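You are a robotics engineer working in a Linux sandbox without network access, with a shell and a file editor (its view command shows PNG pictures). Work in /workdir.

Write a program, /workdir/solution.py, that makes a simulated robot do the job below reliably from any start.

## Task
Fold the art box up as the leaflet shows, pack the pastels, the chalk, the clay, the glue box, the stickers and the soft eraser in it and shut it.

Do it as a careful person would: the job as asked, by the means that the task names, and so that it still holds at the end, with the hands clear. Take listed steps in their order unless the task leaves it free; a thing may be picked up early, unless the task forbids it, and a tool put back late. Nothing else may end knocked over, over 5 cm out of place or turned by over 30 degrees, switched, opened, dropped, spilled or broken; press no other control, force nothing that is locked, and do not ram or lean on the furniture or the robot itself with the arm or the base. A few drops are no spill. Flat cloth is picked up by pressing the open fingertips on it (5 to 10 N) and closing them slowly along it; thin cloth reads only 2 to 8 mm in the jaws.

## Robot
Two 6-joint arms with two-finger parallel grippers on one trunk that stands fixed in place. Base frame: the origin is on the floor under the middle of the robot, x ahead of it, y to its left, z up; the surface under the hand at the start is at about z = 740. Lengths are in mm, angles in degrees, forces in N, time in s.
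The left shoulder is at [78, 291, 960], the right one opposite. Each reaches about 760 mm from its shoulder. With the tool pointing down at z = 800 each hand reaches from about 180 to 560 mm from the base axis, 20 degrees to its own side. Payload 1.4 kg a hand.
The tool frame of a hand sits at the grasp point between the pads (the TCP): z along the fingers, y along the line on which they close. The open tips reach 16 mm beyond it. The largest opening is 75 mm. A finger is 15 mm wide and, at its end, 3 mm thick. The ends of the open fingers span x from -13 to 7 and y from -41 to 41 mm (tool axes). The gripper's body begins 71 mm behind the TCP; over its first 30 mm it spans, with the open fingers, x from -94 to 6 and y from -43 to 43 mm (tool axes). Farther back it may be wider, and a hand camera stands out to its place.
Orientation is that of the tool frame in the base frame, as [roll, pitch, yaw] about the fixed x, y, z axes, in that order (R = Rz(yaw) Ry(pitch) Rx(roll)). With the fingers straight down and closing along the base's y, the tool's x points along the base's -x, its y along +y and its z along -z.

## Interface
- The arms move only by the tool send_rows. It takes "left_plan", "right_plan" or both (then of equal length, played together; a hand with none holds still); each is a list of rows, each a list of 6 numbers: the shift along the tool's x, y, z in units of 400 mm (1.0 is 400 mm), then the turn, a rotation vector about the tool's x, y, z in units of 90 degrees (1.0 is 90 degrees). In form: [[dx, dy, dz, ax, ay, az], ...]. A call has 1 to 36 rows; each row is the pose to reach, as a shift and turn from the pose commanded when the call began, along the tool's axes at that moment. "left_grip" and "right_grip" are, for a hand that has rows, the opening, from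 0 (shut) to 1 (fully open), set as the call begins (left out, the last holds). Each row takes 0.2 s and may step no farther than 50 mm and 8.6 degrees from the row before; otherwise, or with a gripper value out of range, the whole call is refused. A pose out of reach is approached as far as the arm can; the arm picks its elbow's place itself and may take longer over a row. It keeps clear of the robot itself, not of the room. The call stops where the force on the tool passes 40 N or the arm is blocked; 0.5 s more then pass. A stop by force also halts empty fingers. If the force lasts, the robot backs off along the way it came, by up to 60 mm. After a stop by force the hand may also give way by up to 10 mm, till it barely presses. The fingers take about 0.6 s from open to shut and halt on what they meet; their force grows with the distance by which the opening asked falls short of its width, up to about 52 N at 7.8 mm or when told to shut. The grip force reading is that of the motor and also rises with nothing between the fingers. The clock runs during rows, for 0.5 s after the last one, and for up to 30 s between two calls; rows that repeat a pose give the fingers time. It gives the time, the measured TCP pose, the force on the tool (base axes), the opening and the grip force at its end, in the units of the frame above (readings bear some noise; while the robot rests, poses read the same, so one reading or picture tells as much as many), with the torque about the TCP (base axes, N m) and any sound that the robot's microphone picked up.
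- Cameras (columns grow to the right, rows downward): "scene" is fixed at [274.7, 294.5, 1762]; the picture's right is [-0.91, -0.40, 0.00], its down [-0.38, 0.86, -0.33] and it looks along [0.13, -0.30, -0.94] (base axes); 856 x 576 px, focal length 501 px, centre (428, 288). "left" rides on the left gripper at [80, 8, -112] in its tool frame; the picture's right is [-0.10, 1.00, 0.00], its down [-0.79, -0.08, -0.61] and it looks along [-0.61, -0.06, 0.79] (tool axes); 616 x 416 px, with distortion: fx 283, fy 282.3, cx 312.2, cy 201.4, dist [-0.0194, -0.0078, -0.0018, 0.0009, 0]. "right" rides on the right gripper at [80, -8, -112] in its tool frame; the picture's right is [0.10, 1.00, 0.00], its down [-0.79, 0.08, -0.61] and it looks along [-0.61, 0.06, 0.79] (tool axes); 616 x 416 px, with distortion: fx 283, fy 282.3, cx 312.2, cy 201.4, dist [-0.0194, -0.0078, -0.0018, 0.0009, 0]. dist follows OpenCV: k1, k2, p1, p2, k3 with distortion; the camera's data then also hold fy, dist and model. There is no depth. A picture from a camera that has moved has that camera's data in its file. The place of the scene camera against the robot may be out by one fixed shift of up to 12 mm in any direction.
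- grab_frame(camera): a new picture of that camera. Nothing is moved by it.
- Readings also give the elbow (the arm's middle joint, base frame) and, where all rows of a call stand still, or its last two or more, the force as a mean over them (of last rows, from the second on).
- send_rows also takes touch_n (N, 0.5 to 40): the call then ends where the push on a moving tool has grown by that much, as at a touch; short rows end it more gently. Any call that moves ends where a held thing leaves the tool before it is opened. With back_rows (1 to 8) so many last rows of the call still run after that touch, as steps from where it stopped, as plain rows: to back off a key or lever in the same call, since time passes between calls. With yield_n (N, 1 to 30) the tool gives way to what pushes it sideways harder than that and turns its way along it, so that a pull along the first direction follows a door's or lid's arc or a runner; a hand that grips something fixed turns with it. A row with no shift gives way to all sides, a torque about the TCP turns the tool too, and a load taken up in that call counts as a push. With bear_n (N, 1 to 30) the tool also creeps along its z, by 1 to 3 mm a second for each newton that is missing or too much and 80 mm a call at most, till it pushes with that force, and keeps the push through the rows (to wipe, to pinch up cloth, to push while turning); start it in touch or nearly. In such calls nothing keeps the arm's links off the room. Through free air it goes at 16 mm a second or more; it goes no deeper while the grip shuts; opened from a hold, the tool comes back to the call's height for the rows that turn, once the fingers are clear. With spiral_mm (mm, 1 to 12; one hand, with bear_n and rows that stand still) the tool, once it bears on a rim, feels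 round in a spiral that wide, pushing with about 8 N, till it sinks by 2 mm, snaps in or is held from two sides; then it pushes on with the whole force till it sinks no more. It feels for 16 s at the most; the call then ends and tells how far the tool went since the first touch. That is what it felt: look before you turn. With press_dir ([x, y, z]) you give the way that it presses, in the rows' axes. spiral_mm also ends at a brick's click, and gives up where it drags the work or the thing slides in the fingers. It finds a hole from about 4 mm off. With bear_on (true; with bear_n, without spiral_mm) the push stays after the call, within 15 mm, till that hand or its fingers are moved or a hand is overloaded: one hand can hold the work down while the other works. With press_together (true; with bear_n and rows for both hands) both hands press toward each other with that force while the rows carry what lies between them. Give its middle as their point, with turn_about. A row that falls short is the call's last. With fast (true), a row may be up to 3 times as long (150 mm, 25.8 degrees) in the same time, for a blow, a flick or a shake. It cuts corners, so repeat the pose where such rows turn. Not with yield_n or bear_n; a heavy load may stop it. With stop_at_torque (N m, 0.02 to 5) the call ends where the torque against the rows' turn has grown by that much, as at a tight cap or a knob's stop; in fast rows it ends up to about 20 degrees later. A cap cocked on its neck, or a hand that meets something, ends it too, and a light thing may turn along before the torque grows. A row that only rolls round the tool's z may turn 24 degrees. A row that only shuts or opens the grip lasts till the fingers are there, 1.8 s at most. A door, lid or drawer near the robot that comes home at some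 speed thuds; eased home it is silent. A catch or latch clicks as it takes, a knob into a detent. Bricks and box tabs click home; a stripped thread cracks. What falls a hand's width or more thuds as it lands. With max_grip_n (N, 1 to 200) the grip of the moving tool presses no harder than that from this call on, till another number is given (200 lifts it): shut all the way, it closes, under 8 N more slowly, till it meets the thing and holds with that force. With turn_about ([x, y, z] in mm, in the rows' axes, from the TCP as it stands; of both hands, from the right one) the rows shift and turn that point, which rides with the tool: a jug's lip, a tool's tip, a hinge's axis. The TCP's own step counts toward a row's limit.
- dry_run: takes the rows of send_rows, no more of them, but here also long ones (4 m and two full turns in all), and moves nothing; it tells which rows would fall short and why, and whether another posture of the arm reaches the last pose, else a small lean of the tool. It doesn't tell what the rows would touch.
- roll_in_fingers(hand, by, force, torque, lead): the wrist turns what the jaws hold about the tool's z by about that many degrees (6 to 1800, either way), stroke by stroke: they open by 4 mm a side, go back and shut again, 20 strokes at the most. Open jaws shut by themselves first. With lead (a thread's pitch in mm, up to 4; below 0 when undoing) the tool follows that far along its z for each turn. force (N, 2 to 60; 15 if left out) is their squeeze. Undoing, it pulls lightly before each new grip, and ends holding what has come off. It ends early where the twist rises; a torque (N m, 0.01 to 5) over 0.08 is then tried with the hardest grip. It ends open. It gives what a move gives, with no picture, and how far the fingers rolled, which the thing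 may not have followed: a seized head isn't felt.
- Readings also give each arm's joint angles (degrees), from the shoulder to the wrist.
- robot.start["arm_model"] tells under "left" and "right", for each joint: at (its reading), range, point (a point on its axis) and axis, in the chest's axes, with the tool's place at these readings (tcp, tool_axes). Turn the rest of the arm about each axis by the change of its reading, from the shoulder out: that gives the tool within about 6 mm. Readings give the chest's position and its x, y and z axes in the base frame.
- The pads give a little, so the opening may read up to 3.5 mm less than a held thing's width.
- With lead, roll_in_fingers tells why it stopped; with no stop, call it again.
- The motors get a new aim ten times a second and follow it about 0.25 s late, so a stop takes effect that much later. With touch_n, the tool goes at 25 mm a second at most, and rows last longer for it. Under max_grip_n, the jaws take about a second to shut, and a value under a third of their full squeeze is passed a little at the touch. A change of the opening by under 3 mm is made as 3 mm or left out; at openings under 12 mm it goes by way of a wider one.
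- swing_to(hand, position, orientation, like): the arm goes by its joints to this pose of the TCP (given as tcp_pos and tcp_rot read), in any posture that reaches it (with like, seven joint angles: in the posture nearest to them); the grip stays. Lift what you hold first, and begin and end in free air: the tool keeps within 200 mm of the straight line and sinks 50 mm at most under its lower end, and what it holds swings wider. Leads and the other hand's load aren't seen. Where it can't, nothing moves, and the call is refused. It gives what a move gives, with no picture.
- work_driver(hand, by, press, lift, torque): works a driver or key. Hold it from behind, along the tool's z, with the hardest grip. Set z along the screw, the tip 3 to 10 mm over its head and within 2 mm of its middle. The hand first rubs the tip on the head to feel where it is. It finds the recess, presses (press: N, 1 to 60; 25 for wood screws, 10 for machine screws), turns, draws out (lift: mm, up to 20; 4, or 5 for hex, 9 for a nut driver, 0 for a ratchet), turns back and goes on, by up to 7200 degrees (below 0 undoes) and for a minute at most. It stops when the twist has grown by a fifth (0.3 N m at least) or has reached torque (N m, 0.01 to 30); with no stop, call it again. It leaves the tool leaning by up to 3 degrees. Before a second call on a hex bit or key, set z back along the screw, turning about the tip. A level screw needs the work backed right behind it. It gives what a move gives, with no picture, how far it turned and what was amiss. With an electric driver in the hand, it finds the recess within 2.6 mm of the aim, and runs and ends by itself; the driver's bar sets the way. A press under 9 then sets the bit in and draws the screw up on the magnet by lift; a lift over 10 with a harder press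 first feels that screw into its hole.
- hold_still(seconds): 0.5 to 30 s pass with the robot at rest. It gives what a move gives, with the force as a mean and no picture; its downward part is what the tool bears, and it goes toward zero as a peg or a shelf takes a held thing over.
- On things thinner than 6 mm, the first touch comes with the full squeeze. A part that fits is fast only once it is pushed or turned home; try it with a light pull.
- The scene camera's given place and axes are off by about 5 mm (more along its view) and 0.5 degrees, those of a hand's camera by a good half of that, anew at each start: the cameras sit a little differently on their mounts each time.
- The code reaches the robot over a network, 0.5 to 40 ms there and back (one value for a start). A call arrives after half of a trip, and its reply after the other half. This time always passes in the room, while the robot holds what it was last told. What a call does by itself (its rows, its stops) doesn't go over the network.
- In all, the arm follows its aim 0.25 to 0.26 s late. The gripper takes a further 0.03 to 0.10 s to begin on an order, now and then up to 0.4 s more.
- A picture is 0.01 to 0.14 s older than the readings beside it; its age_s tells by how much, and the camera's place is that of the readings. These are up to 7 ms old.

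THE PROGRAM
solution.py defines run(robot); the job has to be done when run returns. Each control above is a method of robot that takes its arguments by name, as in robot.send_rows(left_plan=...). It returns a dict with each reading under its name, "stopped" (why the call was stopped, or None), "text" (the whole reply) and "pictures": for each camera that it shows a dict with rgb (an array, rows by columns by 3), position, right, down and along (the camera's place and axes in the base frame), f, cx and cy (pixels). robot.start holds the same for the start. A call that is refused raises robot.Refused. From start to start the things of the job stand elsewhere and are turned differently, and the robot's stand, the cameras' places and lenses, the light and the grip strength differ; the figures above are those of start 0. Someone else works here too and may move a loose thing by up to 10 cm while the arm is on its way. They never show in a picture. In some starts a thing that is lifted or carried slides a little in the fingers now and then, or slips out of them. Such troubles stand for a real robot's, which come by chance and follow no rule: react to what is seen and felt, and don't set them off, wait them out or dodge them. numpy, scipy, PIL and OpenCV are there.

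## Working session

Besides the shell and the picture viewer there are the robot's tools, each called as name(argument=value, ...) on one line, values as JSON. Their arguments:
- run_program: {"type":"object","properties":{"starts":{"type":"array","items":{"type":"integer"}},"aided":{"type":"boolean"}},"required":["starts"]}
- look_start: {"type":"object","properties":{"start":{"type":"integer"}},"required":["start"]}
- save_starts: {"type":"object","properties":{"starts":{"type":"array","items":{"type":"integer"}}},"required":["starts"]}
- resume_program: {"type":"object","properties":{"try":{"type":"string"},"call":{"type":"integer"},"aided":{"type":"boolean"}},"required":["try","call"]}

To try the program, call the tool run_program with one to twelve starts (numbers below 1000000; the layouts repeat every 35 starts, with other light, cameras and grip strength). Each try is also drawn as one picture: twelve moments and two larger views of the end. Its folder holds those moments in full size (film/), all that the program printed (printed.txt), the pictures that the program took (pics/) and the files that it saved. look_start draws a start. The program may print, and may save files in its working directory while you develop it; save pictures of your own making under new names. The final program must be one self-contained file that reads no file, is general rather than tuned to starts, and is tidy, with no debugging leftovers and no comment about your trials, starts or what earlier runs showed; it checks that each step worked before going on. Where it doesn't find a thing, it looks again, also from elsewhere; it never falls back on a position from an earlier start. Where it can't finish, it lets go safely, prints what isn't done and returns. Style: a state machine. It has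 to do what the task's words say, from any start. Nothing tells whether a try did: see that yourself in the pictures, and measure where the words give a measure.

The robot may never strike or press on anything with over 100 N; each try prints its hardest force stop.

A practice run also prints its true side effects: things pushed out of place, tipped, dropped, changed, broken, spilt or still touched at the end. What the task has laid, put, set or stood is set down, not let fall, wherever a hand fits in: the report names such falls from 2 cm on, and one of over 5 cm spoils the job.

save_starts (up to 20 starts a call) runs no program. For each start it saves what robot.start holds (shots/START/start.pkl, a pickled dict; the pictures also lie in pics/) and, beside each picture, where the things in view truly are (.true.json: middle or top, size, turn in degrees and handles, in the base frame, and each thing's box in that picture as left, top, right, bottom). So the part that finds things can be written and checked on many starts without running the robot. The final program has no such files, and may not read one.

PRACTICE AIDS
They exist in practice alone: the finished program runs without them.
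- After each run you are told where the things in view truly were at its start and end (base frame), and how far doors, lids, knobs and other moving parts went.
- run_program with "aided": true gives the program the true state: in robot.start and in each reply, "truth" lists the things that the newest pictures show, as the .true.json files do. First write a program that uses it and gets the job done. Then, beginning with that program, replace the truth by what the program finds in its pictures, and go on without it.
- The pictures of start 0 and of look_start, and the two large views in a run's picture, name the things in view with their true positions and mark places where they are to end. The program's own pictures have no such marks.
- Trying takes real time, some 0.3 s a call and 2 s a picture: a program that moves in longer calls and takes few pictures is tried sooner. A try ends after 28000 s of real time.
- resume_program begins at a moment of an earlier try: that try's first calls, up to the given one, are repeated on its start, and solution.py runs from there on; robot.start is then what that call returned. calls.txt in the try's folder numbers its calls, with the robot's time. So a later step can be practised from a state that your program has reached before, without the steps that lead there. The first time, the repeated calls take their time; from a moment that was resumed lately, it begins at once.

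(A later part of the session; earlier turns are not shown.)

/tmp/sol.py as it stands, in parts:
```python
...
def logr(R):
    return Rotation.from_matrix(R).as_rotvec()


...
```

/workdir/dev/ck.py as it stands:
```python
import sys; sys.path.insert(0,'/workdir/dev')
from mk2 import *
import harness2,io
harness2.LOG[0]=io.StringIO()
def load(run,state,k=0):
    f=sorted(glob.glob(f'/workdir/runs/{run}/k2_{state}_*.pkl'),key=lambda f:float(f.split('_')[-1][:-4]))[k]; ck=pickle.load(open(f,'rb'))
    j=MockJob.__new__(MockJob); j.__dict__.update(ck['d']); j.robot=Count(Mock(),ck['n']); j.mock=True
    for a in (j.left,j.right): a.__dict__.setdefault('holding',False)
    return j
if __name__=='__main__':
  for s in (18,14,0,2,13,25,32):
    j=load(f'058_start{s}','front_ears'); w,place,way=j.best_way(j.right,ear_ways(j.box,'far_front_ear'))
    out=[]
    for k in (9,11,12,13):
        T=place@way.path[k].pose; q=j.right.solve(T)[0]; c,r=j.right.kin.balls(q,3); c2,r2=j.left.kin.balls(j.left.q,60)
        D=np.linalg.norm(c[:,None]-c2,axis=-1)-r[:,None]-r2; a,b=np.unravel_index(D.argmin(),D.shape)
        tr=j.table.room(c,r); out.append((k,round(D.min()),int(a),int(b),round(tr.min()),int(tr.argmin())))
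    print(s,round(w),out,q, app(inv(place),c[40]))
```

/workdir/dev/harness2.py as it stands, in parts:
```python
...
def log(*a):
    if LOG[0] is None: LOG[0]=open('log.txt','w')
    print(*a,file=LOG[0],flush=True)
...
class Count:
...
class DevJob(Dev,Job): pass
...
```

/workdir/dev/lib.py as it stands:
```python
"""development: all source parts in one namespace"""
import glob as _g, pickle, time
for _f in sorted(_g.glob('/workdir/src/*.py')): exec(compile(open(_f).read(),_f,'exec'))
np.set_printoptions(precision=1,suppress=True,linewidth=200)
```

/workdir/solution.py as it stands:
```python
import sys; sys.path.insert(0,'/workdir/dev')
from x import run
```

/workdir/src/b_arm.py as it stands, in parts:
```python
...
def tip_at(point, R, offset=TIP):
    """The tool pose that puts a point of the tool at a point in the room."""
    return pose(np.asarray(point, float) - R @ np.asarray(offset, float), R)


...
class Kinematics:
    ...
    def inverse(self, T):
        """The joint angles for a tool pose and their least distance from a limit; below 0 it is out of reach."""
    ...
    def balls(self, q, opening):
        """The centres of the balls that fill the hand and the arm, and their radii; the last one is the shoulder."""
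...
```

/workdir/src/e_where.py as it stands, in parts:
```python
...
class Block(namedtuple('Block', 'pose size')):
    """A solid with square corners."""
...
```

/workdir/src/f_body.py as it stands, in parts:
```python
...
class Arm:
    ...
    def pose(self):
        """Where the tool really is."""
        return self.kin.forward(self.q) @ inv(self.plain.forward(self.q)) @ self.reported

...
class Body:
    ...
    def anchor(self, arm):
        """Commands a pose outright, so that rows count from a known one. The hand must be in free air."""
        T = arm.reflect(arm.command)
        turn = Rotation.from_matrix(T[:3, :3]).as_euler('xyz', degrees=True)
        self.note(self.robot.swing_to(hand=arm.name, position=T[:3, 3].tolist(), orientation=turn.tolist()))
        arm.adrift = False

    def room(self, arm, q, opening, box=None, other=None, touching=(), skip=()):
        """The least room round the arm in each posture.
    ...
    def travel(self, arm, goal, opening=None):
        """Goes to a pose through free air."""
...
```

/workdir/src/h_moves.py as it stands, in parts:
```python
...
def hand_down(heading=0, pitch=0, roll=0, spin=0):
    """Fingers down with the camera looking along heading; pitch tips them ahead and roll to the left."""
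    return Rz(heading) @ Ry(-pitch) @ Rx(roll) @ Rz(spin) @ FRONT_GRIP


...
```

```bash
cd /workdir; cat src/a_math.py src/b_arm.py
```

```text
"""Folds the art box from its flat blank, packs six things in it and shuts it.

Lengths are in mm, angles in degrees and forces in N. A pose is a 4 x 4 matrix.
"""
import contextlib
import copy
import functools
import itertools
import math
import re
from collections import Counter, namedtuple

import cv2
import numpy as np
from scipy import ndimage, optimize
from scipy.spatial.transform import Rotation

# ---------------------------------------------------------------- geometry

DOWN = np.array([0.0, 0.0, -1.0])


def sin(angle):
    return np.sin(np.radians(angle))


def cos(angle):
    return np.cos(np.radians(angle))


def unit(v):
    v = np.asarray(v, float)
    return v / np.linalg.norm(v, axis=-1, keepdims=True)


def rotv(v):
    """The rotation matrix of a rotation vector in radians."""
    return cv2.Rodrigues(np.asarray(v, float))[0]


def logr(R):
    return Rotation.from_matrix(R).as_rotvec()


def Rx(angle):
    return rotv([math.radians(angle), 0, 0])


def Ry(angle):
    return rotv([0, math.radians(angle), 0])


def Rz(angle):
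    return rotv([0, 0, math.radians(angle)])


def pose(p=(0, 0, 0), R=np.eye(3)):
    T = np.eye(4)
    T[:3, :3], T[:3, 3] = R, p
    return T


def inv(T):
    return pose(-T[:3, :3].T @ T[:3, 3], T[:3, :3].T)


def app(T, points):
    return np.asarray(points, float) @ T[:3, :3].T + T[:3, 3]


def up(T, height):
    return pose([0, 0, height]) @ T


def about(point, R):
    """The motion that turns by R about a point."""
    return pose(point, R) @ pose(-np.asarray(point, float))


def aim(z, x):
    """The orientation with this z axis and its x axis as near as can be to x."""
    z = unit(z)
    x = unit(np.asarray(x, float) - z * np.dot(x, z))
    return np.c_[x, np.cross(z, x), z]


def blend(A, B, part):
    return pose(A[:3, 3] + part * (B[:3, 3] - A[:3, 3]), A[:3, :3] @ rotv(part * logr(A[:3, :3].T @ B[:3, :3])))


def gap(A, B):
    """The distance and the angle between two poses."""
    trace = np.trace(A[:3, :3].T @ B[:3, :3])
    return np.array([np.linalg.norm(A[:3, 3] - B[:3, 3]), math.degrees(math.acos(np.clip((trace - 1) / 2, -1, 1)))])


def bearing(v):
    return math.degrees(math.atan2(v[1], v[0]))


def yaw_of(T):
    return bearing(T[:, 0])


def wrap(angle, period=360):
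    return (angle + period / 2) % period - period / 2


def outside(outline, points):
    """How far each point lies outside a convex outline; below 0 inside it."""
    sides = np.roll(outline, -1, 0) - outline
    rel = points[..., None, :2] - outline
    turns = sides[:, 0] * rel[..., 1] - sides[:, 1] * rel[..., 0]
    inside = (turns >= 0).all(-1) | (turns <= 0).all(-1)
    along = np.clip((rel * sides).sum(-1) / (sides * sides).sum(1), 0, 1)
    nearest = np.linalg.norm(rel - along[..., None] * sides, axis=-1).min(-1)
    return np.where(inside, -nearest, nearest)


def rectangle(length, width):
    return np.array([(-1, -1), (1, -1), (1, 1), (-1, 1)]) * [length / 2, width / 2]


# ---------------------------------------------------------------- the arms

JOINTS = [0, 1, 3, 4, 5, 6]  # where the six joints stand among the seven readings
LIMITS = np.array([[-148, 173], [-88, 118], [2, 175], [-88, 88], [2, 178], [-118, 118.0]])
STIFFNESS = np.array([80, 80, 80, 10, 10, 10.0])  # N m per radian
FLEX = np.array([0.06, 0.06, 0.06, 0.6, 0.6, 0.6])  # degrees per N m that the readings do not show
HOME, LEAN = np.array([10, 25, 90, 65, 90, 10.0]), -0.7
SHOULDER, UPPER_ARM, FOREARM, WRIST_LINK, FOREARM_BEND = 20.0, 264.0, 252.2, 74.1, 13.76
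WRIST = np.array([-44.1, 0, -166.2])  # the wrist's centre in the tool frame
TIP = np.array([0, 0, 14.0])  # the fingertips in the tool frame
TRUNK = np.array([[-110, -455, 825.0], [155, 455, 890.0]])  # the slab that carries both arms
FINGER_BALLS = 28
OPEN = 75  # the jaws' widest opening


def tip_at(point, R, offset=TIP):
    """The tool pose that puts a point of the tool at a point in the room."""
    return pose(np.asarray(point, float) - R @ np.asarray(offset, float), R)


def sag(q):
    """By how much the arm's weight bends each joint beyond its reading."""
    _, q2, q3, q4, q5, _ = np.moveaxis(q, -1, 0)
    wrist = sin(q2 + q3 + q4) * (1.02 + 0.45 * sin(q5))
    elbow = wrist + 4.94 * sin(q2 + q3 - FOREARM_BEND)
    torques = 0 * q2, elbow + 8.41 * sin(q2), elbow, wrist, -0.45 * cos(q2 + q3 + q4) * cos(q5), 0 * q2
    return np.stack(torques, -1) * FLEX


class Kinematics:
    """One arm in closed form. Every method also takes stacks of postures or poses.

    Without errors it is the arm as its readings have it. The errors are six offsets of the joints, how far the tool
    then lies from its reading in the posture HOME, and how the whole arm leans about x and y.
    """

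    def __init__(self, side, errors=None):
        self.side, self.sign, self.errors = side, 1 if side == 'right' else -1, errors
        self.base, self.stand = np.array([60, -300.0 * self.sign, 960]), np.eye(4)
        if errors is not None:
            read, bent = Kinematics(side).forward(HOME)[:3, 3], self.forward(HOME)[:3, 3]
            self.stand = pose(read + errors[6:9], Rx(errors[9]) @ Ry(errors[10] + LEAN)) @ pose(-bent)

    def bend(self, q):
        """What the joints' true angles have over their readings."""
        return 0 if self.errors is None else self.errors[:6] + sag(q) - sag(HOME)

    def chain(self, q):
        """The tool's pose, a point on each joint's axis and the axes."""
        q1, q2, q3, q4, q5, q6 = np.moveaxis((q + self.bend(q))[..., None], -2, 0)
        upward = np.zeros_like(q1) + [0, 0, 1.0]
        out = cos(q1) * [1, 0, 0] + self.sign * sin(q1) * [0, 1, 0]
        across = np.cross(upward, out)

        def way(pitch):
            return out * sin(pitch) + upward * cos(pitch)

        shoulder = self.base + SHOULDER * out
        elbow = shoulder + UPPER_ARM * way(q2)
        forearm = elbow + FOREARM * way(q2 + q3 - FOREARM_BEND)
        link, swivel = way(q2 + q3 + q4), way(q2 + q3 + q4 + 90)
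        wrist = forearm + WRIST_LINK * link
        z = link * sin(q5) + self.sign * across * cos(q5)
        x = swivel * cos(q6) + self.sign * np.cross(z, swivel) * sin(q6)
        T = np.zeros(z.shape[:-1] + (4, 4))
        T[..., :3, :3] = np.stack([x, np.cross(z, x), z], -1)
        T[..., :3, 3] = wrist - T[..., :3, :3] @ WRIST
        T[..., 3, 3] = 1
        points = np.stack([self.base + 0 * out, shoulder, elbow, forearm, wrist, wrist], -2)
        axes = np.stack([self.sign * upward, across, across, across, self.sign * swivel, self.sign * z], -2)
        return self.stand @ T, app(self.stand, points), axes @ self.stand[:3, :3].T

    def forward(self, q):
        return self.chain(q)[0]

    def inverse(self, T):
        """The joint angles for a tool pose and their least distance from a limit; below 0 it is out of reach."""
        T = inv(self.stand) @ T
        wx, wy, wz = np.moveaxis(T[..., :3, :3] @ WRIST + T[..., :3, 3] - self.base, -1, 0)
        q1 = np.arctan2(wy, wx)
        c, s = np.cos(q1), np.sin(q1)
        (x0, x1, x2), (z0, z1, z2) = [(c * T[..., 0, k] + s * T[..., 1, k], c * T[..., 1, k] - s * T[..., 0, k],
                                       T[..., 2, k]) for k in (0, 2)]
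        pitch = np.arctan2(z0, z2) % (2 * np.pi)
        cp, sp = np.cos(pitch), np.sin(pitch)
        reach, height = np.hypot(wx, wy) - SHOULDER - WRIST_LINK * sp, wz - WRIST_LINK * cp
        span = np.hypot(reach, height)
        bend = np.arccos(np.clip((span ** 2 - UPPER_ARM ** 2 - FOREARM ** 2) / (2 * UPPER_ARM * FOREARM), -1, 1))
        q2 = np.arctan2(reach, height) - np.arctan2(FOREARM * np.sin(bend), UPPER_ARM + FOREARM * np.cos(bend))
        q3 = bend + math.radians(FOREARM_BEND)
        q5 = np.arccos(np.clip(self.sign * z1, -1, 1))
        q6 = np.arctan2(self.sign * (x1 * (z2 * cp + z0 * sp) - z1 * (x0 * sp + x2 * cp)), x0 * cp - x2 * sp)
        q = np.degrees(np.stack([self.sign * q1, q2, q3, pitch - q2 - q3, q5, q6], -1))
        q = q - self.bend(q)
        slack = np.minimum(q - LIMITS[:, 0], LIMITS[:, 1] - q).min(-1)
        return q, np.minimum(slack, (UPPER_ARM + FOREARM - 4 - span) / 2)

    def hand(self, opening):
        """Balls (x, y, z, radius) that fill the hand, in the tool frame; the fingers come first."""
        layers = ((10, (-5, 3), 3), (0, (-13, 1), 4.5), (-15, (-24, -12, 0), 6.5),
                  (-32, (-36, -19, -3), 10), (-50, (-50, -29, -8), 14), (-61, (-80,), 11))
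        balls = [(x, side * (opening / 2 + r), z, r) for side in (-1, 1) for z, xs, r in layers for x in xs]
        balls += [(x, y, -84, 20) for x in (-76, -44, -12) for y in (-26, 0, 26)]
        balls += [(-44, 0, z, 36) for z in (-125, -160, -185)]
        balls += [(x, -self.sign * y, z, r) for x, y, z, r in ((80, 8, -112, 19), (45, 5, -118, 9), (15, 2, -124, 9))]
        return np.array(balls, float)

    def balls(self, q, opening):
        """The centres of the balls that fill the hand and the arm, and their radii; the last one is the shoulder."""
        T, points, axes = self.chain(q)
        hand = self.hand(0)
        spread = np.multiply.outer(opening, (np.arange(len(hand)) < FINGER_BALLS)[:, None] * np.sign(hand[:, :3]) * [0, 0.5, 0])
        _, _, elbow, forearm, wrist, _ = np.moveaxis(points, -2, 0)
        shoulder, back = points[..., 1, :], -self.sign * axes[..., 4, :]
        over = unit(np.cross(forearm - elbow, axes[..., 2, :]))
        links = [(forearm + (elbow - forearm) * part + over * rise, r) for part, rise, r in
                 ((0, 0, 42), (0.2, 12, 36), (0.4, 24, 36), (0.6, 36, 38), (0.8, 48, 42), (1, 20, 55))]
        links += [(wrist + back * 55, 38), (forearm + back * 45, 34)]
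        links += [(elbow + (shoulder - elbow) * part, 46) for part in (0.3, 0.55, 0.8)] + [(points[..., 0, :], 62)]
        centres = (hand[:, :3] + spread) @ np.swapaxes(T[..., :3, :3], -1, -2) + T[..., None, :3, 3]
        centres = np.concatenate([centres, np.stack([p for p, _ in links], -2)], -2)
        return centres, np.r_[hand[:, 3], [r for _, r in links]]
```

```bash
cd /workdir; cat src/e_where.py; cat dev/harness2.py
```

```text
# ---------------------------------------------------------------- finding things on the table

CELL = 4
GRID = np.stack(np.meshgrid(np.arange(40, 900, CELL), np.arange(-820, 820, CELL), indexing='ij'), -1).astype(float)
Thing = namedtuple('Thing', 'size hue')
THINGS = {
    'pastels': Thing((92, 54, 17), (0.08, 0.8)),
    'glue box': Thing((72, 40, 20), (-0.85, 0.29)),
    'stickers': Thing((50, 50, 20), (-0.03, -0.74)),
    'chalk': Thing((85, 36, 21), (-0.62, 0.7)),
    'clay': Thing((75, 30, 18), (0.36, -0.36)),
    'soft eraser': Thing((60, 26, 16), (0.3, 0.45)),
}


class Block(namedtuple('Block', 'pose size')):
    """A solid with square corners."""

    def room(self, centres, radii):
        beyond = np.abs(app(inv(self.pose), centres)) - np.asarray(self.size) / 2
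        return np.linalg.norm(np.maximum(beyond, 0), axis=-1) + np.minimum(beyond.max(-1), 0) - radii

    def aligned(self, other):
        """The same solid, with its frame turned to lie as nearly as it can like that of another."""
        turn = yaw_of(other.pose) - yaw_of(self.pose)
        return Block(self.pose @ pose(R=Rz(turn - wrap(turn, 90 if self.size[0] == self.size[1] else 180))), self.size)

    def top(self):
        return self.pose[2, 3] + self.size[2] / 2

    def bottom(self):
        return self.pose[2, 3] - self.size[2] / 2

    def outline(self):
        """Points all over its middle plane."""
        return app(self.pose, np.array(list(itertools.product(np.linspace(-0.5, 0.5, 7), np.linspace(-0.5, 0.5, 4), [0]))) * self.size)

    def corners(self):
        return app(self.pose, np.array(list(itertools.product((-0.5, 0.5), repeat=3))) * self.size)


def from_above(views, images, height=0):
    """For each cell of the table: the images' mean value there, and how many of the views see it."""
    total = seen = 0
    for view, image in zip(views, images):
        points = np.dstack([GRID, np.full(GRID.shape[:2], TABLE + height)])
        pixels, steep = view.project(points), np.clip(-4 * unit(points - view.pose[:3, 3])[..., 2] - 0.6, 0, 1)
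        total, seen = total + steep * sample(image * view.free, pixels), seen + steep * sample(view.free, pixels)
    return (total / (seen + 0.3)).astype(np.float32), seen


def footprint(box, margin=0):
    """The cells that lie under the box or within margin of it."""
    cells = np.zeros(GRID.shape[:2], np.uint8)
    for name in NAMES:
        corners = (box.corners(name)[:, :2] - GRID[0, 0]) / CELL
        cv2.fillConvexPoly(cells, np.round(corners[:, ::-1]).astype(np.int32), 1)
    return ndimage.distance_transform_edt(1 - cells) * CELL <= margin


def blank_guesses(views):
    """The places that look like card of the flat blank's shape amid wood, the likeliest first."""
    middle, half, boxes = np.array(GRID.shape[:2]) // 2, 100, []
    shape = Box(on_table(*GRID[tuple(middle)], 0))
    inner, outer = (footprint(shape, margin)[tuple(slice(k - half, k + half + 1) for k in middle)] for margin in (0, 30))
    kernel = (inner / inner.sum() - (outer ^ inner) / (outer ^ inner).sum()).astype(np.float32)
    for names in (['scene'], ['left'], ['right'], ['scene', 'left', 'right']):
        some = [view for view in views if view.camera.name in names]
        evidence, guesses = from_above(some, [view.blank for view in some])[0], []
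        for yaw in range(-180, 180, 4):
            turned = cv2.warpAffine(kernel, cv2.getRotationMatrix2D((half, half), yaw, 1), kernel.shape)
            score = cv2.filter2D(evidence, -1, turned, borderType=cv2.BORDER_CONSTANT) * (GRID[..., 0] < 650)
            guesses.append((score.max(), *GRID.reshape(-1, 2)[score.argmax()], yaw))
        best = max(guesses)
        reverse = max(guess for guess in guesses if abs(wrap(guess[3] - best[3])) > 120)
        boxes += [Box(on_table(*guess[1:])) for guess in (best, reverse)]
    return sorted(boxes, key=lambda box: -sum(max(swivel(box, view, 10)[1], 0) for view in views))


def find_blank(views):
    """The flat blank, with the cameras calibrated on it; None if the pictures do not bear out any guess."""
    for box in blank_guesses(views)[:4]:
        for view in views:
            view.camera.mount = np.zeros(6)
            if view.camera.arm:
                view.camera.arm.kin = Kinematics(view.camera.arm.side, 0 * ARM_DOUBT)
        for doubt in (10, 6, 3):
            box, sighted = calibrate(box, views, doubt)
        if len(sighted) > 0.6 * len(views):
            return box
    return None


class Table:
    """The table's front edge, the walls round the table and what stands on it."""
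    LEAN = 0.3  # how far the leaflet leans back for each mm of its height

    def __init__(self, views, blank, things):
        wood, seen = from_above(views, (view.like((0, 0), 0.15) for view in views))
        known = footprint(blank, 12)
        for block in things:
            known |= block.room(np.dstack([GRID, np.full(known.shape, block.pose[2, 3])]), 0) < 25
        votes = np.where(known, 0, (wood - 0.45) * np.minimum(seen, 1))
        self.pose = self.front_edge(votes, blank)
        x, y = np.moveaxis(app(inv(self.pose), np.dstack([GRID, 0 * seen]))[..., :2], -1, 0)
        bare = ndimage.binary_opening((wood * seen > 0.6) | (wood > 0.5) | known, np.ones((3, 3))) & (x > 0)
        parts = ndimage.label(bare)[0]
        bare = parts == np.bincount(parts[parts > 0]).argmax()
        self.walls = []
        for across, normal in ((x, (1, 0, 0)), (y, (0, 1, 0)), (-y, (0, -1, 0))):
            end = np.percentile(across[bare], 99.9)
            beyond = (across > end + 10) & (across < end + 40) & (x > 0) & (seen > 0.5)
            if beyond.sum() > 100:
                self.walls.append((self.pose[:3, :3] @ normal, end + self.pose[:3, 3] @ self.pose[:3, :3] @ normal))
        clutter = ndimage.binary_opening(~bare & (x > 60) & (seen > 0.5), np.ones((17, 17)))
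        self.clearance = CELL * np.float32(ndimage.distance_transform_edt(~clutter) - ndimage.distance_transform_edt(clutter))
        self.bare = bare

    @staticmethod
    def front_edge(votes, blank):
        """The frame, with x into the table, on the line ahead that has the most wood just behind it and the least just before."""
        near, best = np.linalg.norm(GRID - blank.floor[:2, 3], axis=-1) < 600, (-np.inf, None)
        for yaw in np.arange(-70, 70, 0.5):
            ahead = np.array([cos(yaw), sin(yaw)])
            depths = np.arange(100, max(blank.floor[:2, 3] @ ahead, 200), 2)
            score = np.correlate(np.histogram(GRID[near] @ ahead, depths, weights=votes[near])[0], np.repeat([-1, 1], 20), 'same')
            if score.max() > best[0]:
                best = score.max(), pose([*depths[score.argmax()] * ahead, TABLE], Rz(yaw))
        return best[1]

    def depth(self, points):
        """How far behind the front edge each point lies."""
        return (points[..., :2] - self.pose[:2, 3]) @ self.pose[:2, 0]

    def room(self, centres, radii):
        cells = np.clip(np.round((centres[..., :2] - GRID[0, 0]) / CELL).astype(int), 0, np.array(GRID.shape[:2]) - 1)
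        room = self.clearance[cells[..., 0], cells[..., 1]] + self.LEAN * np.clip(centres[..., 2] - radii - TABLE, 0, 100)
        for normal, end in self.walls:
            room = np.minimum(room, end - centres @ normal)
        return room - radii


COMPASS = np.stack([cos(np.arange(0, 360, 15)), sin(np.arange(0, 360, 15))])


def coloured(view, name):
    """1 for the pixels that have a thing's own colour, full or washed out."""
    hue = np.float32(THINGS[name].hue)
    reach = min(0.55 * np.linalg.norm(hue), 0.55 * np.linalg.norm(hue - CARD_HUE) + 0.05, 0.4)
    return ((view.like(hue, reach) + view.like(0.65 * hue, 0.45 * reach)) * view.free > 0).astype(np.uint8)


def in_sight(view, point, box, blocks):
    """1 for the pixels in which neither the robot, the box nor one of the blocks hides what lies round a point."""
    eye, hidden = view.pose[:3, 3], np.zeros(view.free.shape, np.uint8)
    shapes = [box.corners(name) for name in NAMES if app(inv(box[name]), [eye, point])[:, 2].prod() < 0]
    for block in blocks:
        local = app(inv(block.pose), [eye, point]) / block.size
        if not ((local.min(0) > 0.5) | (local.max(0) < -0.5)).any():
            shapes.append(block.corners())
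    for corners in shapes:
        if app(inv(view.pose), corners)[:, 2].min() > 20:
            cv2.fillConvexPoly(hidden, cv2.convexHull(view.project(corners).astype(np.int32)), 1)
    return view.free * (1 - hidden)


Patch = namedtuple('Patch', 'view rim scale')  # the scale is in pixels per mm


def patch_round(view, mask, point, length):
    """What has a thing's colour round a point; None if that is too little."""
    scale = view.focal[0] / np.linalg.norm(point - view.pose[:3, 3])
    size = int(6 * scale) // 2 * 2 + 3
    patches = cv2.morphologyEx(cv2.morphologyEx(mask, cv2.MORPH_CLOSE, np.ones((size, size))), cv2.MORPH_OPEN, np.ones((3, 3)))
    _, labels, stats, middles = cv2.connectedComponentsWithStats(patches)
    areas = stats[:, 4] / scale ** 2
    near = (np.linalg.norm(middles - view.project(point), axis=1) < (length / 2 + 20) * scale) & (areas > 60) & (areas < 9000)
    if areas[near].sum() < 400:
        return None
    return Patch(view, np.vstack(cv2.findContours(near[labels].astype(np.uint8), cv2.RETR_EXTERNAL, cv2.CHAIN_APPROX_NONE)[0])[:, 0], scale)


def fit_thing(size, patches, point, box, blocks):
    """How badly a thing of this size that lies at the height of a point fits the patches, and the thing as it fits best."""
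    shapes, best = [], (np.inf, None)
    for view, rim, scale in patches:
        sight = cv2.erode(in_sight(view, point + [0, 0, size[2] / 2], box, blocks), np.ones((int(2 * scale) * 2 + 7,) * 2))
        reaches = rim @ COMPASS
        whole = reaches[sight[rim[:, 1], rim[:, 0]] < 0.5].max(0, initial=-np.inf) < reaches.max(0) - 8 * scale
        if whole.sum() > 6:
            shapes.append((view, reaches.max(0), whole, scale))
    if max((whole.sum() for _, _, whole, _ in shapes), default=0) < 14:
        return best

    def lying(x, size):
        return Block(pose([*x[:2], point[2] + size[2] / 2], Rz(x[2])), size)

    def misses(x, size):
        corners = lying(x, size).corners()
        gaps = [((view.project(corners) @ COMPASS).max(0) - reach, whole, scale) for view, reach, whole, scale in shapes]
        return np.concatenate([np.where(whole, gap, np.minimum(gap, 0)) / (0.5 + scale) for gap, whole, scale in gaps])

    middle = optimize.least_squares(lambda x: misses([*x, 0], (size[1],) * 2 + size[2:]), point[:2], loss='soft_l1', max_nfev=8).x
    for order, doubt in (((0, 1, 2), 1), ((0, 2, 1), 2), ((1, 2, 0), 2)):
        faces = tuple(size[k] for k in order)
        yaw = min(range(0, 180, 15), key=lambda yaw: np.abs(misses([*middle, yaw], faces)).sum())
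        fit = optimize.least_squares(misses, [*middle, yaw], loss='cauchy', f_scale=2, args=(faces,), max_nfev=25)
        miss = doubt * np.minimum(np.abs(fit.fun), 6).sum() / sum(whole.sum() for _, _, whole, _ in shapes)
        if miss < best[0]:
            best = miss, lying(fit.x, faces)
    return best


def lies_flat(block, blocks):
    """Whether a thing lies by itself on the table or the box's floor, or else on one of the blocks."""
    if block.bottom() < TABLE + 4:
        return all(other.room(block.outline(), 0).min() > -6 for other in blocks)
    return any(abs(other.top() - block.bottom()) < 1 and other.room(block.pose[:3, 3] - [0, 0, block.size[2] / 2], 0) < 4 for other in blocks)


def find_thing(name, views, box, blocks=(), where=True, height=10):
    """A thing in one of the cells where, at about that height, amid the box and other blocks; None if it is not seen clearly."""
    size, masks = THINGS[name].size, [coloured(view, name) for view in views]
    share = from_above(views, masks, height)[0]
    score = (cv2.GaussianBlur(share, (0, 0), 12 / CELL) - cv2.GaussianBlur(share, (0, 0), 45 / CELL)
             - 3 * cv2.dilate(np.maximum(cv2.blur(share, (30, 30)) - 0.45, 0), np.ones((41, 41)))) * where
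    peaks = sorted(np.argwhere((score > 0.12) & (score == cv2.dilate(score, np.ones((21, 21))))).tolist(), key=lambda k: -score[tuple(k)])
    best = 3.2, None
    for point in (np.r_[GRID[tuple(k)], TABLE + height] for k in peaks[:4]):
        patches = list(filter(None, (patch_round(view, mask, point, size[0]) for view, mask in zip(views, masks))))
        levels = [TABLE + CARD * (outside(box.corners('floor')[:, :2], point) < 0)]
        levels += [block.top() for block in blocks if block.room(point, 0) < size[0]]
        for level in levels + [TABLE + 12, TABLE + 30, TABLE + 50]:
            if level in levels or best[0] > 1.5:
                miss, block = fit_thing(size, patches, np.r_[point[:2], level], box, blocks)
                miss = miss if block and lies_flat(block, blocks) else 1.3 * miss + 0.5
                best = min(best, (miss, block), key=lambda fit: fit[0])
    return best[1]
"""development only: truth-based look, checkpoints, snapshots"""
from lib import *
import re,glob,os,json,traceback
CAL25={'left':[0.24,0.26,0.29,-0.64,1.06,-2.56],'right':[0.29,-0.18,0.8,-1.46,0.75,2.89]}
LOG=[None]
def log(*a):
    if LOG[0] is None: LOG[0]=open('log.txt','w')
    print(*a,file=LOG[0],flush=True)
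NAME={'art box':'floor','art box left side':'near','art box right side':'far','art box left front ear':'near_front_ear','art box right front ear':'far_front_ear',
'art box left back ear':'near_back_ear','art box right back ear':'far_back_ear','art box front wall':'front','art box wall top':'top','art box inner wall':'inner','art box back wall':'back',
'art box lid':'lid','art box lid flap':'flap','art box left lid wing':'near_wing','art box right lid wing':'far_wing'}
SHORT={n:''.join(w[0] for w in n.split('_')) if '_' in n else n for n in PANELS}
class Count:
    def __init__(s,r,n): s.r=r; s.n=n; s.last=n; s.start=r.start; s.Refused=r.Refused
    def __getattr__(s,k):
        f=getattr(s.r,k)
        def g(**a):
            o=f(**a); s.n+=1
            if k!='grab_frame': s.last=s.n
            return o
        return g
def floor_from(T,prev):
    b=T.get('art box')
    if not b: return prev
    B=on_table(*b['centre'][:2],b['yaw']); P=[((0,0),b['centre'][:2])]
    if b['tilt']>2: return None
    for n,t in T.items():
        k=NAME.get(n)
        if k in('near','far','front','back'): P.append((PANELS[k].hinge,t['pivot'][:2]))
        if k=='lid' and 'art box back wall' in T: P.append(((0,86.6+53.1*cos(T['art box back wall']['now'])),t['pivot'][:2]))
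        if k=='flap' and 'art box back wall' in T and 'art box lid' in T:
            a=T['art box back wall']['now']; P.append(((0,86.6+53.1*cos(a)+163.1*cos(a+T['art box lid']['now'])),t['pivot'][:2]))
    if len(P)<3: return B
    a=np.array([complex(*p[0]) for p in P]); c=np.array([complex(*p[1]) for p in P]); z=np.sum((c-c.mean())*np.conj(a-a.mean())); z/=abs(z); o=c.mean()-z*a.mean()
    return on_table(o.real,o.imag,np.degrees(np.angle(z)))
def mirror_truth(T,m):
    if m==1 or not T: return T or []
    out=[]
    for t in T:
        t=dict(t); t['name']=t['name'].replace('left','@').replace('right','left').replace('@','right')
        for k in ('centre','pivot'):
            if k in t: t[k]=[t[k][0],-t[k][1],t[k][2]]
        if 'yaw' in t: t['yaw']=wrap(180-t['yaw'])
        out.append(t)
    return out
class Dev:
    log=staticmethod(log); mock=False
    def note(s,r):
        super().note(r); s.t=r['time_s']
        extra=[l for l in r.get('text','').split('\n') if l and not re.match(r'(left|right)_[a-z_ ]+: |chest|time_s|head pan|stops so far|(left|right) joints allow',l)]
        if extra: log('   >>',extra)
        return r
    def go(s,paths,openings=(),**k):
        for a,p in paths.items():
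            m=s.margin(a,[x.pose for x in steps(p)],dict(openings).get(a,a.opening),skip=PANELS).min()
            if m<3-6*(a.load is not None): log('  CLOSE',a.side,round(m),app(inv(s.box.floor)@steps(p)[-1].pose,TIP))
        return super().go(paths,openings,**k)
    def play(s,commands,*a,**k):
        super().play(commands,*a,**k)
        for arm in commands:
            g=gap(arm.command,arm.reported)
            if not s.mock and g[0]>15 and not s.touching(arm): log('  OFF',arm.side,g,'call',s.robot.n,arm.q,arm.plain.inverse(arm.command)[0])
    def touching(s,arm): return gap(arm.goal,arm.pose)[0]<12
    def route(s,a,*k):
        r=super().route(a,*k)
        if r[1]<0: log('  route',a.side,round(r[1]))
        return r
    def snap(s,tag,views=None,note=''):
        if s.mock: return
        views=views or [s.see(c) for c in (s.scene,s.left.camera,s.right.camera)]
        seen={t['name']:t for v in views for t in v.raw['truth']}; ims=[]
        for v in views:
            im=np.ascontiguousarray(v.raw['pic']['rgb'][:,:,::-1]); px=visible_edges(s.box,v).pixels if note else np.zeros((0,2))
            if not v.camera.arm:
                p=app(s.box.floor,[0,50,30]); u=v.project(p); k=v.focal[0]/np.linalg.norm(p-v.pose[:3,3])*1.0
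                im=cv2.warpAffine(im,np.array([[1/k,0,308-u[0]/k],[0,1/k,208-u[1]/k]]),(616,416),flags=cv2.INTER_CUBIC); px=(px-u)/k+[308,208]
            for p in px: cv2.circle(im,tuple((p*16).astype(int)),14,(0,0,255),-1,cv2.LINE_AA,4)
            ims.append(im)
        im=np.hstack(ims); cv2.putText(im,f'{s.n} {tag}',(5,25),0,.8,(0,0,255),2); cv2.imwrite(f'snap_{s.n:02d}.png',im)
        ang={NAME[n]:t['now'] for n,t in seen.items() if 'now' in t and n in NAME}; b=seen.get('art box'); Bt=floor_from(seen,None)
        if note: pickle.dump(dict(raw=[v.raw for v in views],before=s.before,box=s.box,cal={c.name:(c.mount,c.wood,c.arm and c.arm.kin.errors) for c in (s.scene,s.left.camera,s.right.camera)}),open(f'snap_{s.n:02d}.pkl','wb'))
        e='' if Bt is None else untwist(inv(s.shift@Bt)@s.box.floor)[[0,1,5]]
        log('SNAP',s.n,tag,note,s.box.floor[:2,3].round(),round(yaw_of(s.box.floor)),'err',e,'tilt',b and b['tilt'],' '.join(f"{SHORT[n]}={v:.0f}"+(f"/{ang[n]:.0f}" if n in ang and abs(ang[n]-v)>2.5 else '' if n in ang else '?') for n,v in s.box.angles.items() if n in tag.split() or abs(ang.get(n,v)-v)>2.5)); s.n+=1
    def look(s,*a,**k):
        if s.mock: return
        s.before=(s.box,a,k); super().look(*a,**k); s.snap(' '.join(k) or 'look',s.views,f'{borne_out(s.box,s.views):.2f}')
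    def inspect(s,arm,*a,**k):
        if s.mock: return s.face_panels(arm,k)
        return super().inspect(arm,*a,**k)
    def hover(s,arm,T,o):
        if s.mock: s.see=lambda c:None
        return super().hover(arm,T,o)
    def find_again(s,name,views=(),looks=0):
        if s.mock: return looks and s.face_thing(min((s.left,s.right),key=lambda a:gap(a.pose,s.blocks[name].pose)[0]),name)
        super().find_again(name,views,looks)
    def found(s,name,views,b):
        t={t['name']:t for v in views for t in v.raw['truth']}.get(name)
        pickle.dump(dict(raw=[v.raw for v in views],poses=[v.pose for v in views],wood=[v.camera.wood for v in views],name=name,box=s.box,blocks=s.things(name),before=s.blocks.get(name),shift=s.shift),open(f'thing_{s.robot.n:03d}.pkl','wb'))
        if t and b: log('  found',name,b.pose[:3,3],'err',b.pose[:3,3]-app(s.shift,t['centre']),round(wrap(yaw_of(b.pose)-t['yaw'],90 if name=='stickers' else 180)),b.size,'tilt',t.get('tilt'),'views',len(views))
    def rep(s,tag,a,off=TIP):
        T=a.pose; B=s.box.floor; log(f'  {tag}: {a.side[0]} tip',app(inv(B)@T,off),'err',B[:3,:3].T@(app(T,off)-app(a.goal,off)),np.degrees(B[:3,:3].T@logr(T[:3,:3]@a.goal[:3,:3].T)),'F',B[:3,:3].T@a.force,'w',a.opening)
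    def see(s,cam):
        balls=[a.kin.balls(a.q,a.opening) for a in (s.left,s.right)]; balls=[np.concatenate(p) for p in zip(*balls)]
        g=s.robot.grab_frame(camera=cam.name); p=g['pictures'][cam.name]; p=p if s.mirror==1 else reflected(p); v=View(cam,p,balls)
        v.raw=dict(cam=cam.arm.side if cam.arm else 'scene',pic=p,balls=balls,q=v.q,truth=mirror_truth(g.get('truth'),s.mirror),mirror=s.mirror,arms={a.side:(a.q,a.reported,a.command,a.opening) for a in (s.left,s.right)}); return v
    def recover(s):
        if s.mock: raise RuntimeError('recover')
        return super().recover()
    def record(s,views): pickle.dump([v.raw for v in views],open('views.pkl','wb'))
    def survey(s):
        r=super().survey()
        if r!='survey':
            import shots; n=int(os.getcwd().split('start')[-1]); T={t['name']:t for t in mirror_truth(list(shots.truth(n%35).values()),s.mirror)}; b=T['art box']; s.shift=s.box.floor@inv(floor_from(T,None))
            log('blank',s.box.floor[:2,3],round(yaw_of(s.box.floor),1),'err',s.box.floor[:2,3]-b['centre'][:2],round(wrap(yaw_of(s.box.floor)-b['yaw']),1),'offsets',s.left.kin.errors,s.right.kin.errors)
            log('things',[(k[:4],(*(s.blocks[k].pose[:2,3]-T[k]['centre'][:2]).round().astype(int).tolist(),round(wrap(yaw_of(s.blocks[k].pose)-T[k]['yaw'],90 if k=='stickers' else 180)),s.blocks[k].size[2]) if k in s.blocks and k in T else k in s.blocks) for k in THINGS])
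            log('table',s.table.pose[:2,3],round(yaw_of(s.table.pose),1),s.table.walls)
        return r
class DevJob(Dev,Job): pass
View.__getstate__=lambda v:{k:x for k,x in v.__dict__.items() if k not in('blue','hue','card','blank','raw')}
def launch(robot,stop=None,cls=DevJob):
    t=robot.start.get('time_s',0); ck=None; mock=type(robot).__name__=='Mock'
    if t>0:
        best=min(glob.glob('/workdir/runs/*/k2_*.pkl'),key=lambda f:(round(abs(float(f.split('_')[-1][:-4])-t),1),-os.path.getmtime(f)))
        ck=pickle.load(open(best,'rb')); log('resume',best,t)
    if ck is None:
        j=cls(Count(robot,0)); state=getattr(j,'first','survey')
    else:
        j=cls.__new__(cls); j.__dict__.update(visits=Counter(),working='survey'); j.__dict__.update(ck['d']); j.robot=Count(robot,ck['n']); state=ck['state']
    j.n=0; j.mock=mock; robot_job[0]=j
    import lib; lib.print=lambda *a:log('PRINT',*a)
    try:
        while state and state!=stop:
            t0=time.process_time()
            state=j.step(state) if state in STATES else getattr(j,state)()
            if not mock: pickle.dump(dict(d={k:v for k,v in j.__dict__.items() if k not in('robot','views','see')},n=j.robot.last,state=state),open(f'k2_{state}_{j.t:.2f}.pkl','wb'))
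            log(f'== {state} at call {j.robot.last}, {j.t:.0f} s, cpu {time.process_time()-t0:.1f}')
            if j.visits['recover']>MAXREC: break
    except Exception:
        log(''.join(traceback.format_exc().splitlines(True)[3:]))
        if mock: raise
MAXREC=5
robot_job=[None]
```

```bash
cd /workdir; grep -h -o ">> .*out of reach.*" runs/06*/log.txt runs/05*/log.txt | cut -c1-420 | sort | uniq | head -30; cat dev/ed.py; cat dev/mock.py 2>/dev/null | head -80
```

```text
>> ["left hand out of reach, approached as far as the arm can: row 1 (row 1: the arm would meet the robot's body; short by 10.0 mm and 0.0 degrees)"]
>> ["left hand out of reach, approached as far as the arm can: row 2 (row 2: the arm would meet the robot's body; short by 4.0 mm and 1.0 degrees)"]
>> ["left hand out of reach, approached as far as the arm can: row 2 (row 2: the arm would meet the robot's body; short by 5.0 mm and 0.0 degrees)"]
>> ["left hand out of reach, approached as far as the arm can: row 2 (row 2: the arm would meet the robot's body; short by 9.0 mm and 0.0 degrees)"]
>> ["left hand out of reach, approached as far as the arm can: row 7 (row 7: the arm would meet the robot's body; short by 19.0 mm and 0.0 degrees)"]
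>> ["left hand out of reach, approached as far as the arm can: row 8 (row 8: the arm would meet the robot's body; short by 24.0 mm and 0.0 degrees)"]
>> ["right hand out of reach, approached as far as the arm can: row 1 (row 1: the arm would meet the robot's body; short by 11.0 mm and 0.0 degrees)", 'stops so far: 2, the hardest at 40 N']
>> ["right hand out of reach, approached as far as the arm can: row 1 (row 1: the arm would meet the robot's body; short by 9.0 mm and 0.0 degrees)"]
>> ["right hand out of reach, approached as far as the arm can: row 18 (row 18: the arm would meet the robot's body; short by 13.0 mm and 4.0 degrees)", 'stops so far: 2, the hardest at 40 N']
>> ["right hand out of reach, approached as far as the arm can: row 21 (row 21: the arm would meet the robot's body; short by 5.0 mm and 3.0 degrees)"]
>> ["right hand out of reach, approached as far as the arm can: row 27 (row 27: the arm would meet the robot's body; short by 5.0 mm and 0.0 degrees)"]
>> ["right hand out of reach, approached as far as the arm can: row 7 (row 7: the arm would meet the robot's body; short by 36.0 mm and 6.0 degrees)", 'stops so far: 2, the hardest at 40 N']
>> ["right hand out of reach, approached as far as the arm can: row 8 (row 8: the arm would meet the robot's body; short by 21.0 mm and 0.0 degrees)"]
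>> ["right hand out of reach, approached as far as the arm can: row 9 (row 9: the arm would meet the robot's body; short by 4.0 mm and 0.0 degrees)"]
>> ['left hand out of reach, approached as far as the arm can: row 1 (row 1: the arm would meet the other arm; short by 15.0 mm and 0.0 degrees)']
>> ['left hand out of reach, approached as far as the arm can: row 1 (row 1: the arm would meet the other arm; short by 17.0 mm and 0.0 degrees)']
>> ['left hand out of reach, approached as far as the arm can: row 11 (row 11: the arm would meet the other arm; short by 22.0 mm and 3.0 degrees)']
>> ['left hand out of reach, approached as far as the arm can: row 12 (row 12: the arm would meet the other arm; short by 3.0 mm and 0.0 degrees)']
>> ['left hand out of reach, approached as far as the arm can: row 13 (row 13: the arm would meet the other arm; short by 6.0 mm and 1.0 degrees)']
>> ['left hand out of reach, approached as far as the arm can: row 14 (row 14: joint 4 at its end (1 is at the shoulder); short by 8.0 mm and 1.0 degrees)']
>> ['left hand out of reach, approached as far as the arm can: row 14 (row 14: the arm would meet the other arm; short by 24.0 mm and 4.0 degrees)']
>> ['left hand out of reach, approached as far as the arm can: row 14 (row 14: the arm would meet the other arm; short by 26.0 mm and 4.0 degrees)']
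>> ['left hand out of reach, approached as far as the arm can: row 14 (row 14: the arm would meet the other arm; short by 28.0 mm and 4.0 degrees)']
>> ['left hand out of reach, approached as far as the arm can: row 16 (row 16: the arm would meet the other arm; short by 31.0 mm and 3.0 degrees)']
>> ['left hand out of reach, approached as far as the arm can: row 16 (row 16: the arm would meet the other arm; short by 33.0 mm and 3.0 degrees)']
>> ['left hand out of reach, approached as far as the arm can: row 2 (row 2: the arm would meet the other arm; short by 4.0 mm and 0.0 degrees)']
>> ['left hand out of reach, approached as far as the arm can: row 3 (row 3: the arm would meet the other arm; short by 11.0 mm and 0.0 degrees)']
>> ['left hand out of reach, approached as far as the arm can: row 3 (row 3: the arm would meet the other arm; short by 12.0 mm and 0.0 degrees)']
>> ['left hand out of reach, approached as far as the arm can: row 36 (row 36: the arm would meet the other arm; short by 4.0 mm and 0.0 degrees)']
import re,os
os.chdir('/workdir')
def sub(f,a,b,c=1):
    s=open(f).read(); assert s.count(a)>=1,(f,a); open(f,'w').write(s.replace(a,b) if c==0 else s.replace(a,b,c))
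def between(f,a,b,new):
    s=open(f).read(); i=s.index(a); k=s.index(b,i) if b else len(s); open(f,'w').write(s[:i]+new+s[k:])
A,B,C,D,ET,EW,F,H,I,W,K=['src/'+n+'.py' for n in 'a_math b_arm c_box d_view e_track e_where f_body h_moves i_survey j_work k_job'.split()]
from base import *
import sys,json,importlib,os
class Mock:
    class Refused(Exception): pass
    def __init__(s,n):
        s.start=pickle.load(open(f'/workdir/shots/{n}/start.pkl','rb')); s.truth=json.load(open(f'/workdir/shots/{n}/pics/000_scene.true.json'))['things']
        s.start['truth']=s.truth; s.r=dict(s.start); s.r['text']=''
        s.T={h:pose(s.start[h+'_tcp_pos'],rpy(s.start[h+'_tcp_rot'])) for h in('left','right')}; s.K={h:Kin(s.start,h) for h in s.T}
    def rep(s):
        for h,T in s.T.items():
            q,m=s.K[h].ik(T); s.r[h+'_tcp_pos']=T[:3,3]; s.r[h+'_tcp_rot']=torpy(T[:3,:3]); s.r[h+'_joint angles']=np.insert(q,2,0)
        return dict(s.r)
    def swing_to(s,hand,position,orientation,like=None): s.T[hand]=pose(position,rpy(orientation)); return s.rep()
    def send_rows(s,**k):
        for h in s.T:
            if h+'_plan' in k:
                for r in k[h+'_plan']:
                    G=s.T[h]@pose(np.array(r[:3])*400,rotv(np.array(r[3:])*np.pi/2)); q,m=s.K[h].ik(G)
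                    if m<0: print('row out of reach',h,q)
                if h+'_grip' in k: s.r[h+'_grip_width']=k[h+'_grip']*75
                s.T[h]=G; s.r['time_s']+=len(k[h+'_plan'])*.2
        return s.rep()
    def hold_still(s,seconds): return s.rep()
    def grab_frame(s,camera): return dict(pictures=s.start['pictures'],truth=s.truth)
if __name__=='__main__':
    os.makedirs('/tmp/mock',exist_ok=True); os.chdir('/tmp/mock')
    try: importlib.import_module(sys.argv[1]).run(Mock(int(sys.argv[2]) if len(sys.argv)>2 else 25)); print('mock ok')
    except Exception as e:
        import traceback; print(''.join(traceback.format_exc().splitlines(True)[3:7])); print(open('log.txt').read()[-300:])
    open('/workdir/solution.py','w').write(f"import sys; sys.path.insert(0,'/workdir/dev')\nfrom {sys.argv[1]} import run\n")
```

```bash
cd /workdir; cat dev/usex.sh; head -40 dev/x.py; cat dev/q6.py | head -30; grep -l dry_run dev/*.py; cat dev/lib.py
```

```text
printf "import sys; sys.path.insert(0,'/workdir/dev')\nfrom x import run\n" > /workdir/solution.py
cd /workdir/dev && python3 -c "import x"
from harness2 import *
class X(DevJob):
    def truth(s):
        T={t['name']:t for c in ('scene','right') for t in mirror_truth(s.robot.grab_frame(camera=c)['truth'],s.mirror)}
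        return floor_from(T,None)
    def drag_blank(s):
        arm=s.right; s.rest(s.left); s.rest(s.right); sign=1
        for pitch,spin,turn in ((0,0,0),(18,0,0),(27,0,0),(36,0,0),(42,0,0),(-15,0,0),(-30,0,0),(-40,0,0),(10,90,0),(20,90,0),(35,90,0),(-20,60,0),(-35,60,0),(0,0,0),(18,0,0),(27,0,0),(36,0,0),(42,0,0)):
            B=s.truth(); s.box=Box(B); best=None
            for spot in itertools.product((0,-40,40),(-60,0,60,113,150,200,250)):
                p=app(B,[*spot,CARD/2]); d=sign*np.array([-40,0,0])
                P=pokes(arm,p+np.outer([0,.5,1],d),pitch,spin,turn); m=min(s.margin(arm,P,0).min(),s.table.depth(p+d)-15,s.table.depth(p)-15)
                if best is None or m>best[0]: best=m,spot,P,p
            m,spot,P,p=best
            if m<0: log(pitch,spin,'no',m); continue
            s.drag({arm:drag_path(P,10)})
            B2=s.truth(); log('RESULT',pitch,spin,sign,round(m),spot,'card moved',app(B2,[*spot,CARD/2])-p,'wanted',app(P[-1],TIP)-app(P[0],TIP))
            sign=1 if B2[0,3]>345 else -1
import harness2; harness2.MAXREC=0
def run(robot): launch(robot,None,X)
from ck import *
def parts(j,arm,T,opening):
    q,sl=arm.solve(T); c,r=arm.kin.balls(q,opening); c,r=c[:-1],r[:-1]
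    tr=Block(pose(TRUNK.mean(0)), TRUNK[1]-TRUNK[0]).room(c,r); h=c[:,2]-r-TABLE
    return f'slack {sl:.0f} trunk {tr.min():.0f}@{tr.argmin()} {c[tr.argmin()].round()} table {h[28:].min():.0f}@{28+h[28:].argmin()} q {q.round()}'
if __name__=='__main__':
  for run,k in (('063_start8',0),('063_start8',1),('063_start6',0),('063_start15',0),('063_start10',0)):
    j=load(run,'carry_blank',k); print(run,j.box.floor[:2,3],j.place[:2,3],yaw_of(j.place))
    for i,T in enumerate(carry_path(j.box.floor,j.place@pose([-9,0,0]))):
        if i in (0,4,5,6,10,11,12): print('  ',i,parts(j,j.left,T,3))
  j=load('063_start8','hook_side',1); T=j.box['near']@SIDE_GRIP
  print(parts(j,j.left,T,44)); print(parts(j,j.left,T@pose([0,0,-45]),44))
  print(len(j.left.kin.hand(0)))
"""development: all source parts in one namespace"""
import glob as _g, pickle, time
for _f in sorted(_g.glob('/workdir/src/*.py')): exec(compile(open(_f).read(),_f,'exec'))
np.set_printoptions(precision=1,suppress=True,linewidth=200)
```

```bash
cd /workdir; cat > dev/x.py <<'E'
from harness2 import *
def run(robot):
    j=DevJob(Count(robot,0)); j.n=0
    for a in (j.left,j.right): j.anchor(a)
    j.travel(j.left,pose([330,420,1000],FRONT_GRIP)); j.travel(j.right,pose([330,-420,1000],FRONT_GRIP))
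    rng=np.random.default_rng(1); out=[]; trunk=Block(pose(TRUNK.mean(0)), TRUNK[1]-TRUNK[0])
    t0=time.time()
    while len(out)<420 and time.time()-t0<400:
        arm=(j.left,j.right)[len(out)%2]; sg=-arm.kin.sign
        R=hand_down(rng.uniform(-90,90),rng.uniform(-45,40),rng.uniform(-30,30),rng.uniform(-150,150))
        y,z=sg*rng.uniform(-120,480),rng.uniform(742,850)
        xs=np.arange(400,100,-4); P=np.array([tip_at([x,y,z],R) for x in xs]); q,sl=arm.plain.inverse(P)
        c,r=arm.plain.balls(q,75); room=trunk.room(c[:,:-1],r[:-1]).min(1)
        ok=(sl>1).cumprod()>0
        i=np.flatnonzero(room<70); k=np.flatnonzero(room<-15)
        if not len(i) or not len(k) or i[0]==0 or not ok[k[0]]: continue
        A,B=P[i[0]-1],P[k[0]]
        way=[up(pose([max(330-A[0,3],0),0,0])@A,80),A,B]
        rows=[np.r_[T[:3,3]/400,logr(T[:3,:3])/(np.pi/2)].tolist() for T in [inv(arm.command)@w for w in way]]
        try: r=robot.dry_run(**{arm.name+'_plan':rows})
        except robot.Refused as e: log('refused',e); continue
        out.append((arm.side,A,B,r['text']))
        if len(out)<6: log(r['text'])
    pickle.dump(out,open('map.pkl','wb'))
E
sh dev/usex.sh
```

```text
(no output)
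```

run_program(starts=[10], aided=true)

```text
start 10: the program ran to its end; ended at 23 s after 424 calls; force stops 0; side effects: none; picture: runs/068_start10/film.png
truly, at the start (base frame, mm): art box middle [413.0, -158.0, 741.0], turned 36.0 degrees; pastels middle [297.0, 263.0, 748.0], turned 66.0 degrees; art box inside top [412.0, -157.0, 743.0], turned 36.0 degrees; chalk middle [615.0, 295.0, 750.0], turned -178.0 degrees; clay middle [410.0, 275.0, 749.0], turned -19.0 degrees; glue box middle [354.0, -446.0, 750.0], turned -178.0 degrees; stickers middle [443.0, -480.0, 750.0], turned -166.0 degrees; soft eraser middle [526.0, -393.0, 748.0], turned 113.0 degrees; art box left front ear middle [376.0, -325.0, 741.0], turned to -0.0 degrees (shut 90.0, open 0.0); art box left side middle [309.0, -234.0, 741.0], turned to 0.0 degrees (shut 90.0, open 0.0); art box right lid wing middle [374.0, 93.0, 741.0], turned to 0.0 degrees (shut 90.0, open 0.0); green gym shirt middle [478.0, 830.0, 742.0], its own corners (two of the hem, then the upper outer ends) [[246.0, 663.0, 742.0], [246.0, 996.0, 742.0], [593.0, 1082.0, 743.0], [592.0, 577.0, 743.0]], the middle of its top edge [680.0, 830.0, 742.0], 100% lying open; art box lid flap middle [220.0, 104.0, 741.0], turned to 0.0 degrees (shut 90.0, open 0.0); art box inner wall middle [515.0, -297.0, 741.0], turned to -0.0 degrees (shut 90.0, open 0.0); art box wall top middle [497.0, -273.0, 741.0], turned to -0.0 degrees (shut 90.0, open 0.0); art box left back ear middle [243.0, -143.0, 741.0], turned to 0.0 degrees (shut 90.0, open 0.0)
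truly, at the end (base frame, mm): art box middle [413.0, -158.0, 741.0], turned 36.0 degrees; pastels middle [297.0, 263.0, 748.0], turned 66.0 degrees; art box inside top [412.0, -157.0, 743.0], turned 36.0 degrees; chalk middle [615.0, 295.0, 750.0], turned -178.0 degrees; clay middle [410.0, 275.0, 749.0], turned -19.0 degrees; glue box middle [354.0, -446.0, 750.0], turned -178.0 degrees; stickers middle [443.0, -480.0, 750.0], turned -166.0 degrees; soft eraser middle [526.0, -393.0, 748.0], turned 113.0 degrees; art box left front ear middle [376.0, -325.0, 741.0], turned to -0.0 degrees (shut 90.0, open 0.0); art box left side middle [309.0, -234.0, 741.0], turned to 0.0 degrees (shut 90.0, open 0.0); art box inner wall middle [515.0, -297.0, 741.0], turned to -0.0 degrees (shut 90.0, open 0.0); art box wall top middle [497.0, -273.0, 741.0], turned to -0.0 degrees (shut 90.0, open 0.0); art box front wall middle [480.0, -249.0, 741.0], turned to -0.0 degrees (shut 90.0, open 0.0); art box left back ear middle [243.0, -143.0, 741.0], turned to 0.0 degrees (shut 90.0, open 0.0); art box right lid wing middle [374.0, 93.0, 741.0], turned to 0.0 degrees (shut 90.0, open 0.0); art box lid flap middle [220.0, 104.0, 741.0], turned to 0.0 degrees (shut 90.0, open 0.0)
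truly, parts that move: art box left front ear turns from 90 (shut) to 0 (open) degrees: -0 at the start, -0 to -0 on the way, -0 at the end; art box left side turns from 90 (shut) to 0 (open) degrees: 0 at the start, 0 to 0 on the way, 0 at the end; art box right lid wing turns from 90 (shut) to 0 (open) degrees: 0 at the start, 0 to 0 on the way, 0 at the end; art box lid flap turns from 90 (shut) to 0 (open) degrees: 0 at the start, 0 to 0 on the way, 0 at the end; art box inner wall turns from 90 (shut) to 0 (open) degrees: -0 at the start, -0 to -0 on the way, -0 at the end; art box wall top turns from 90 (shut) to 0 (open) degrees: -0 at the start, -0 to -0 on the way, -0 at the end; art box left back ear turns from 90 (shut) to 0 (open) degrees: 0 at the start, 0 to 0 on the way, 0 at the end; art box front wall turns from 90 (shut) to 0 (open) degrees: -0 at the start, -0 to -0 on the way, -0 at the end
```

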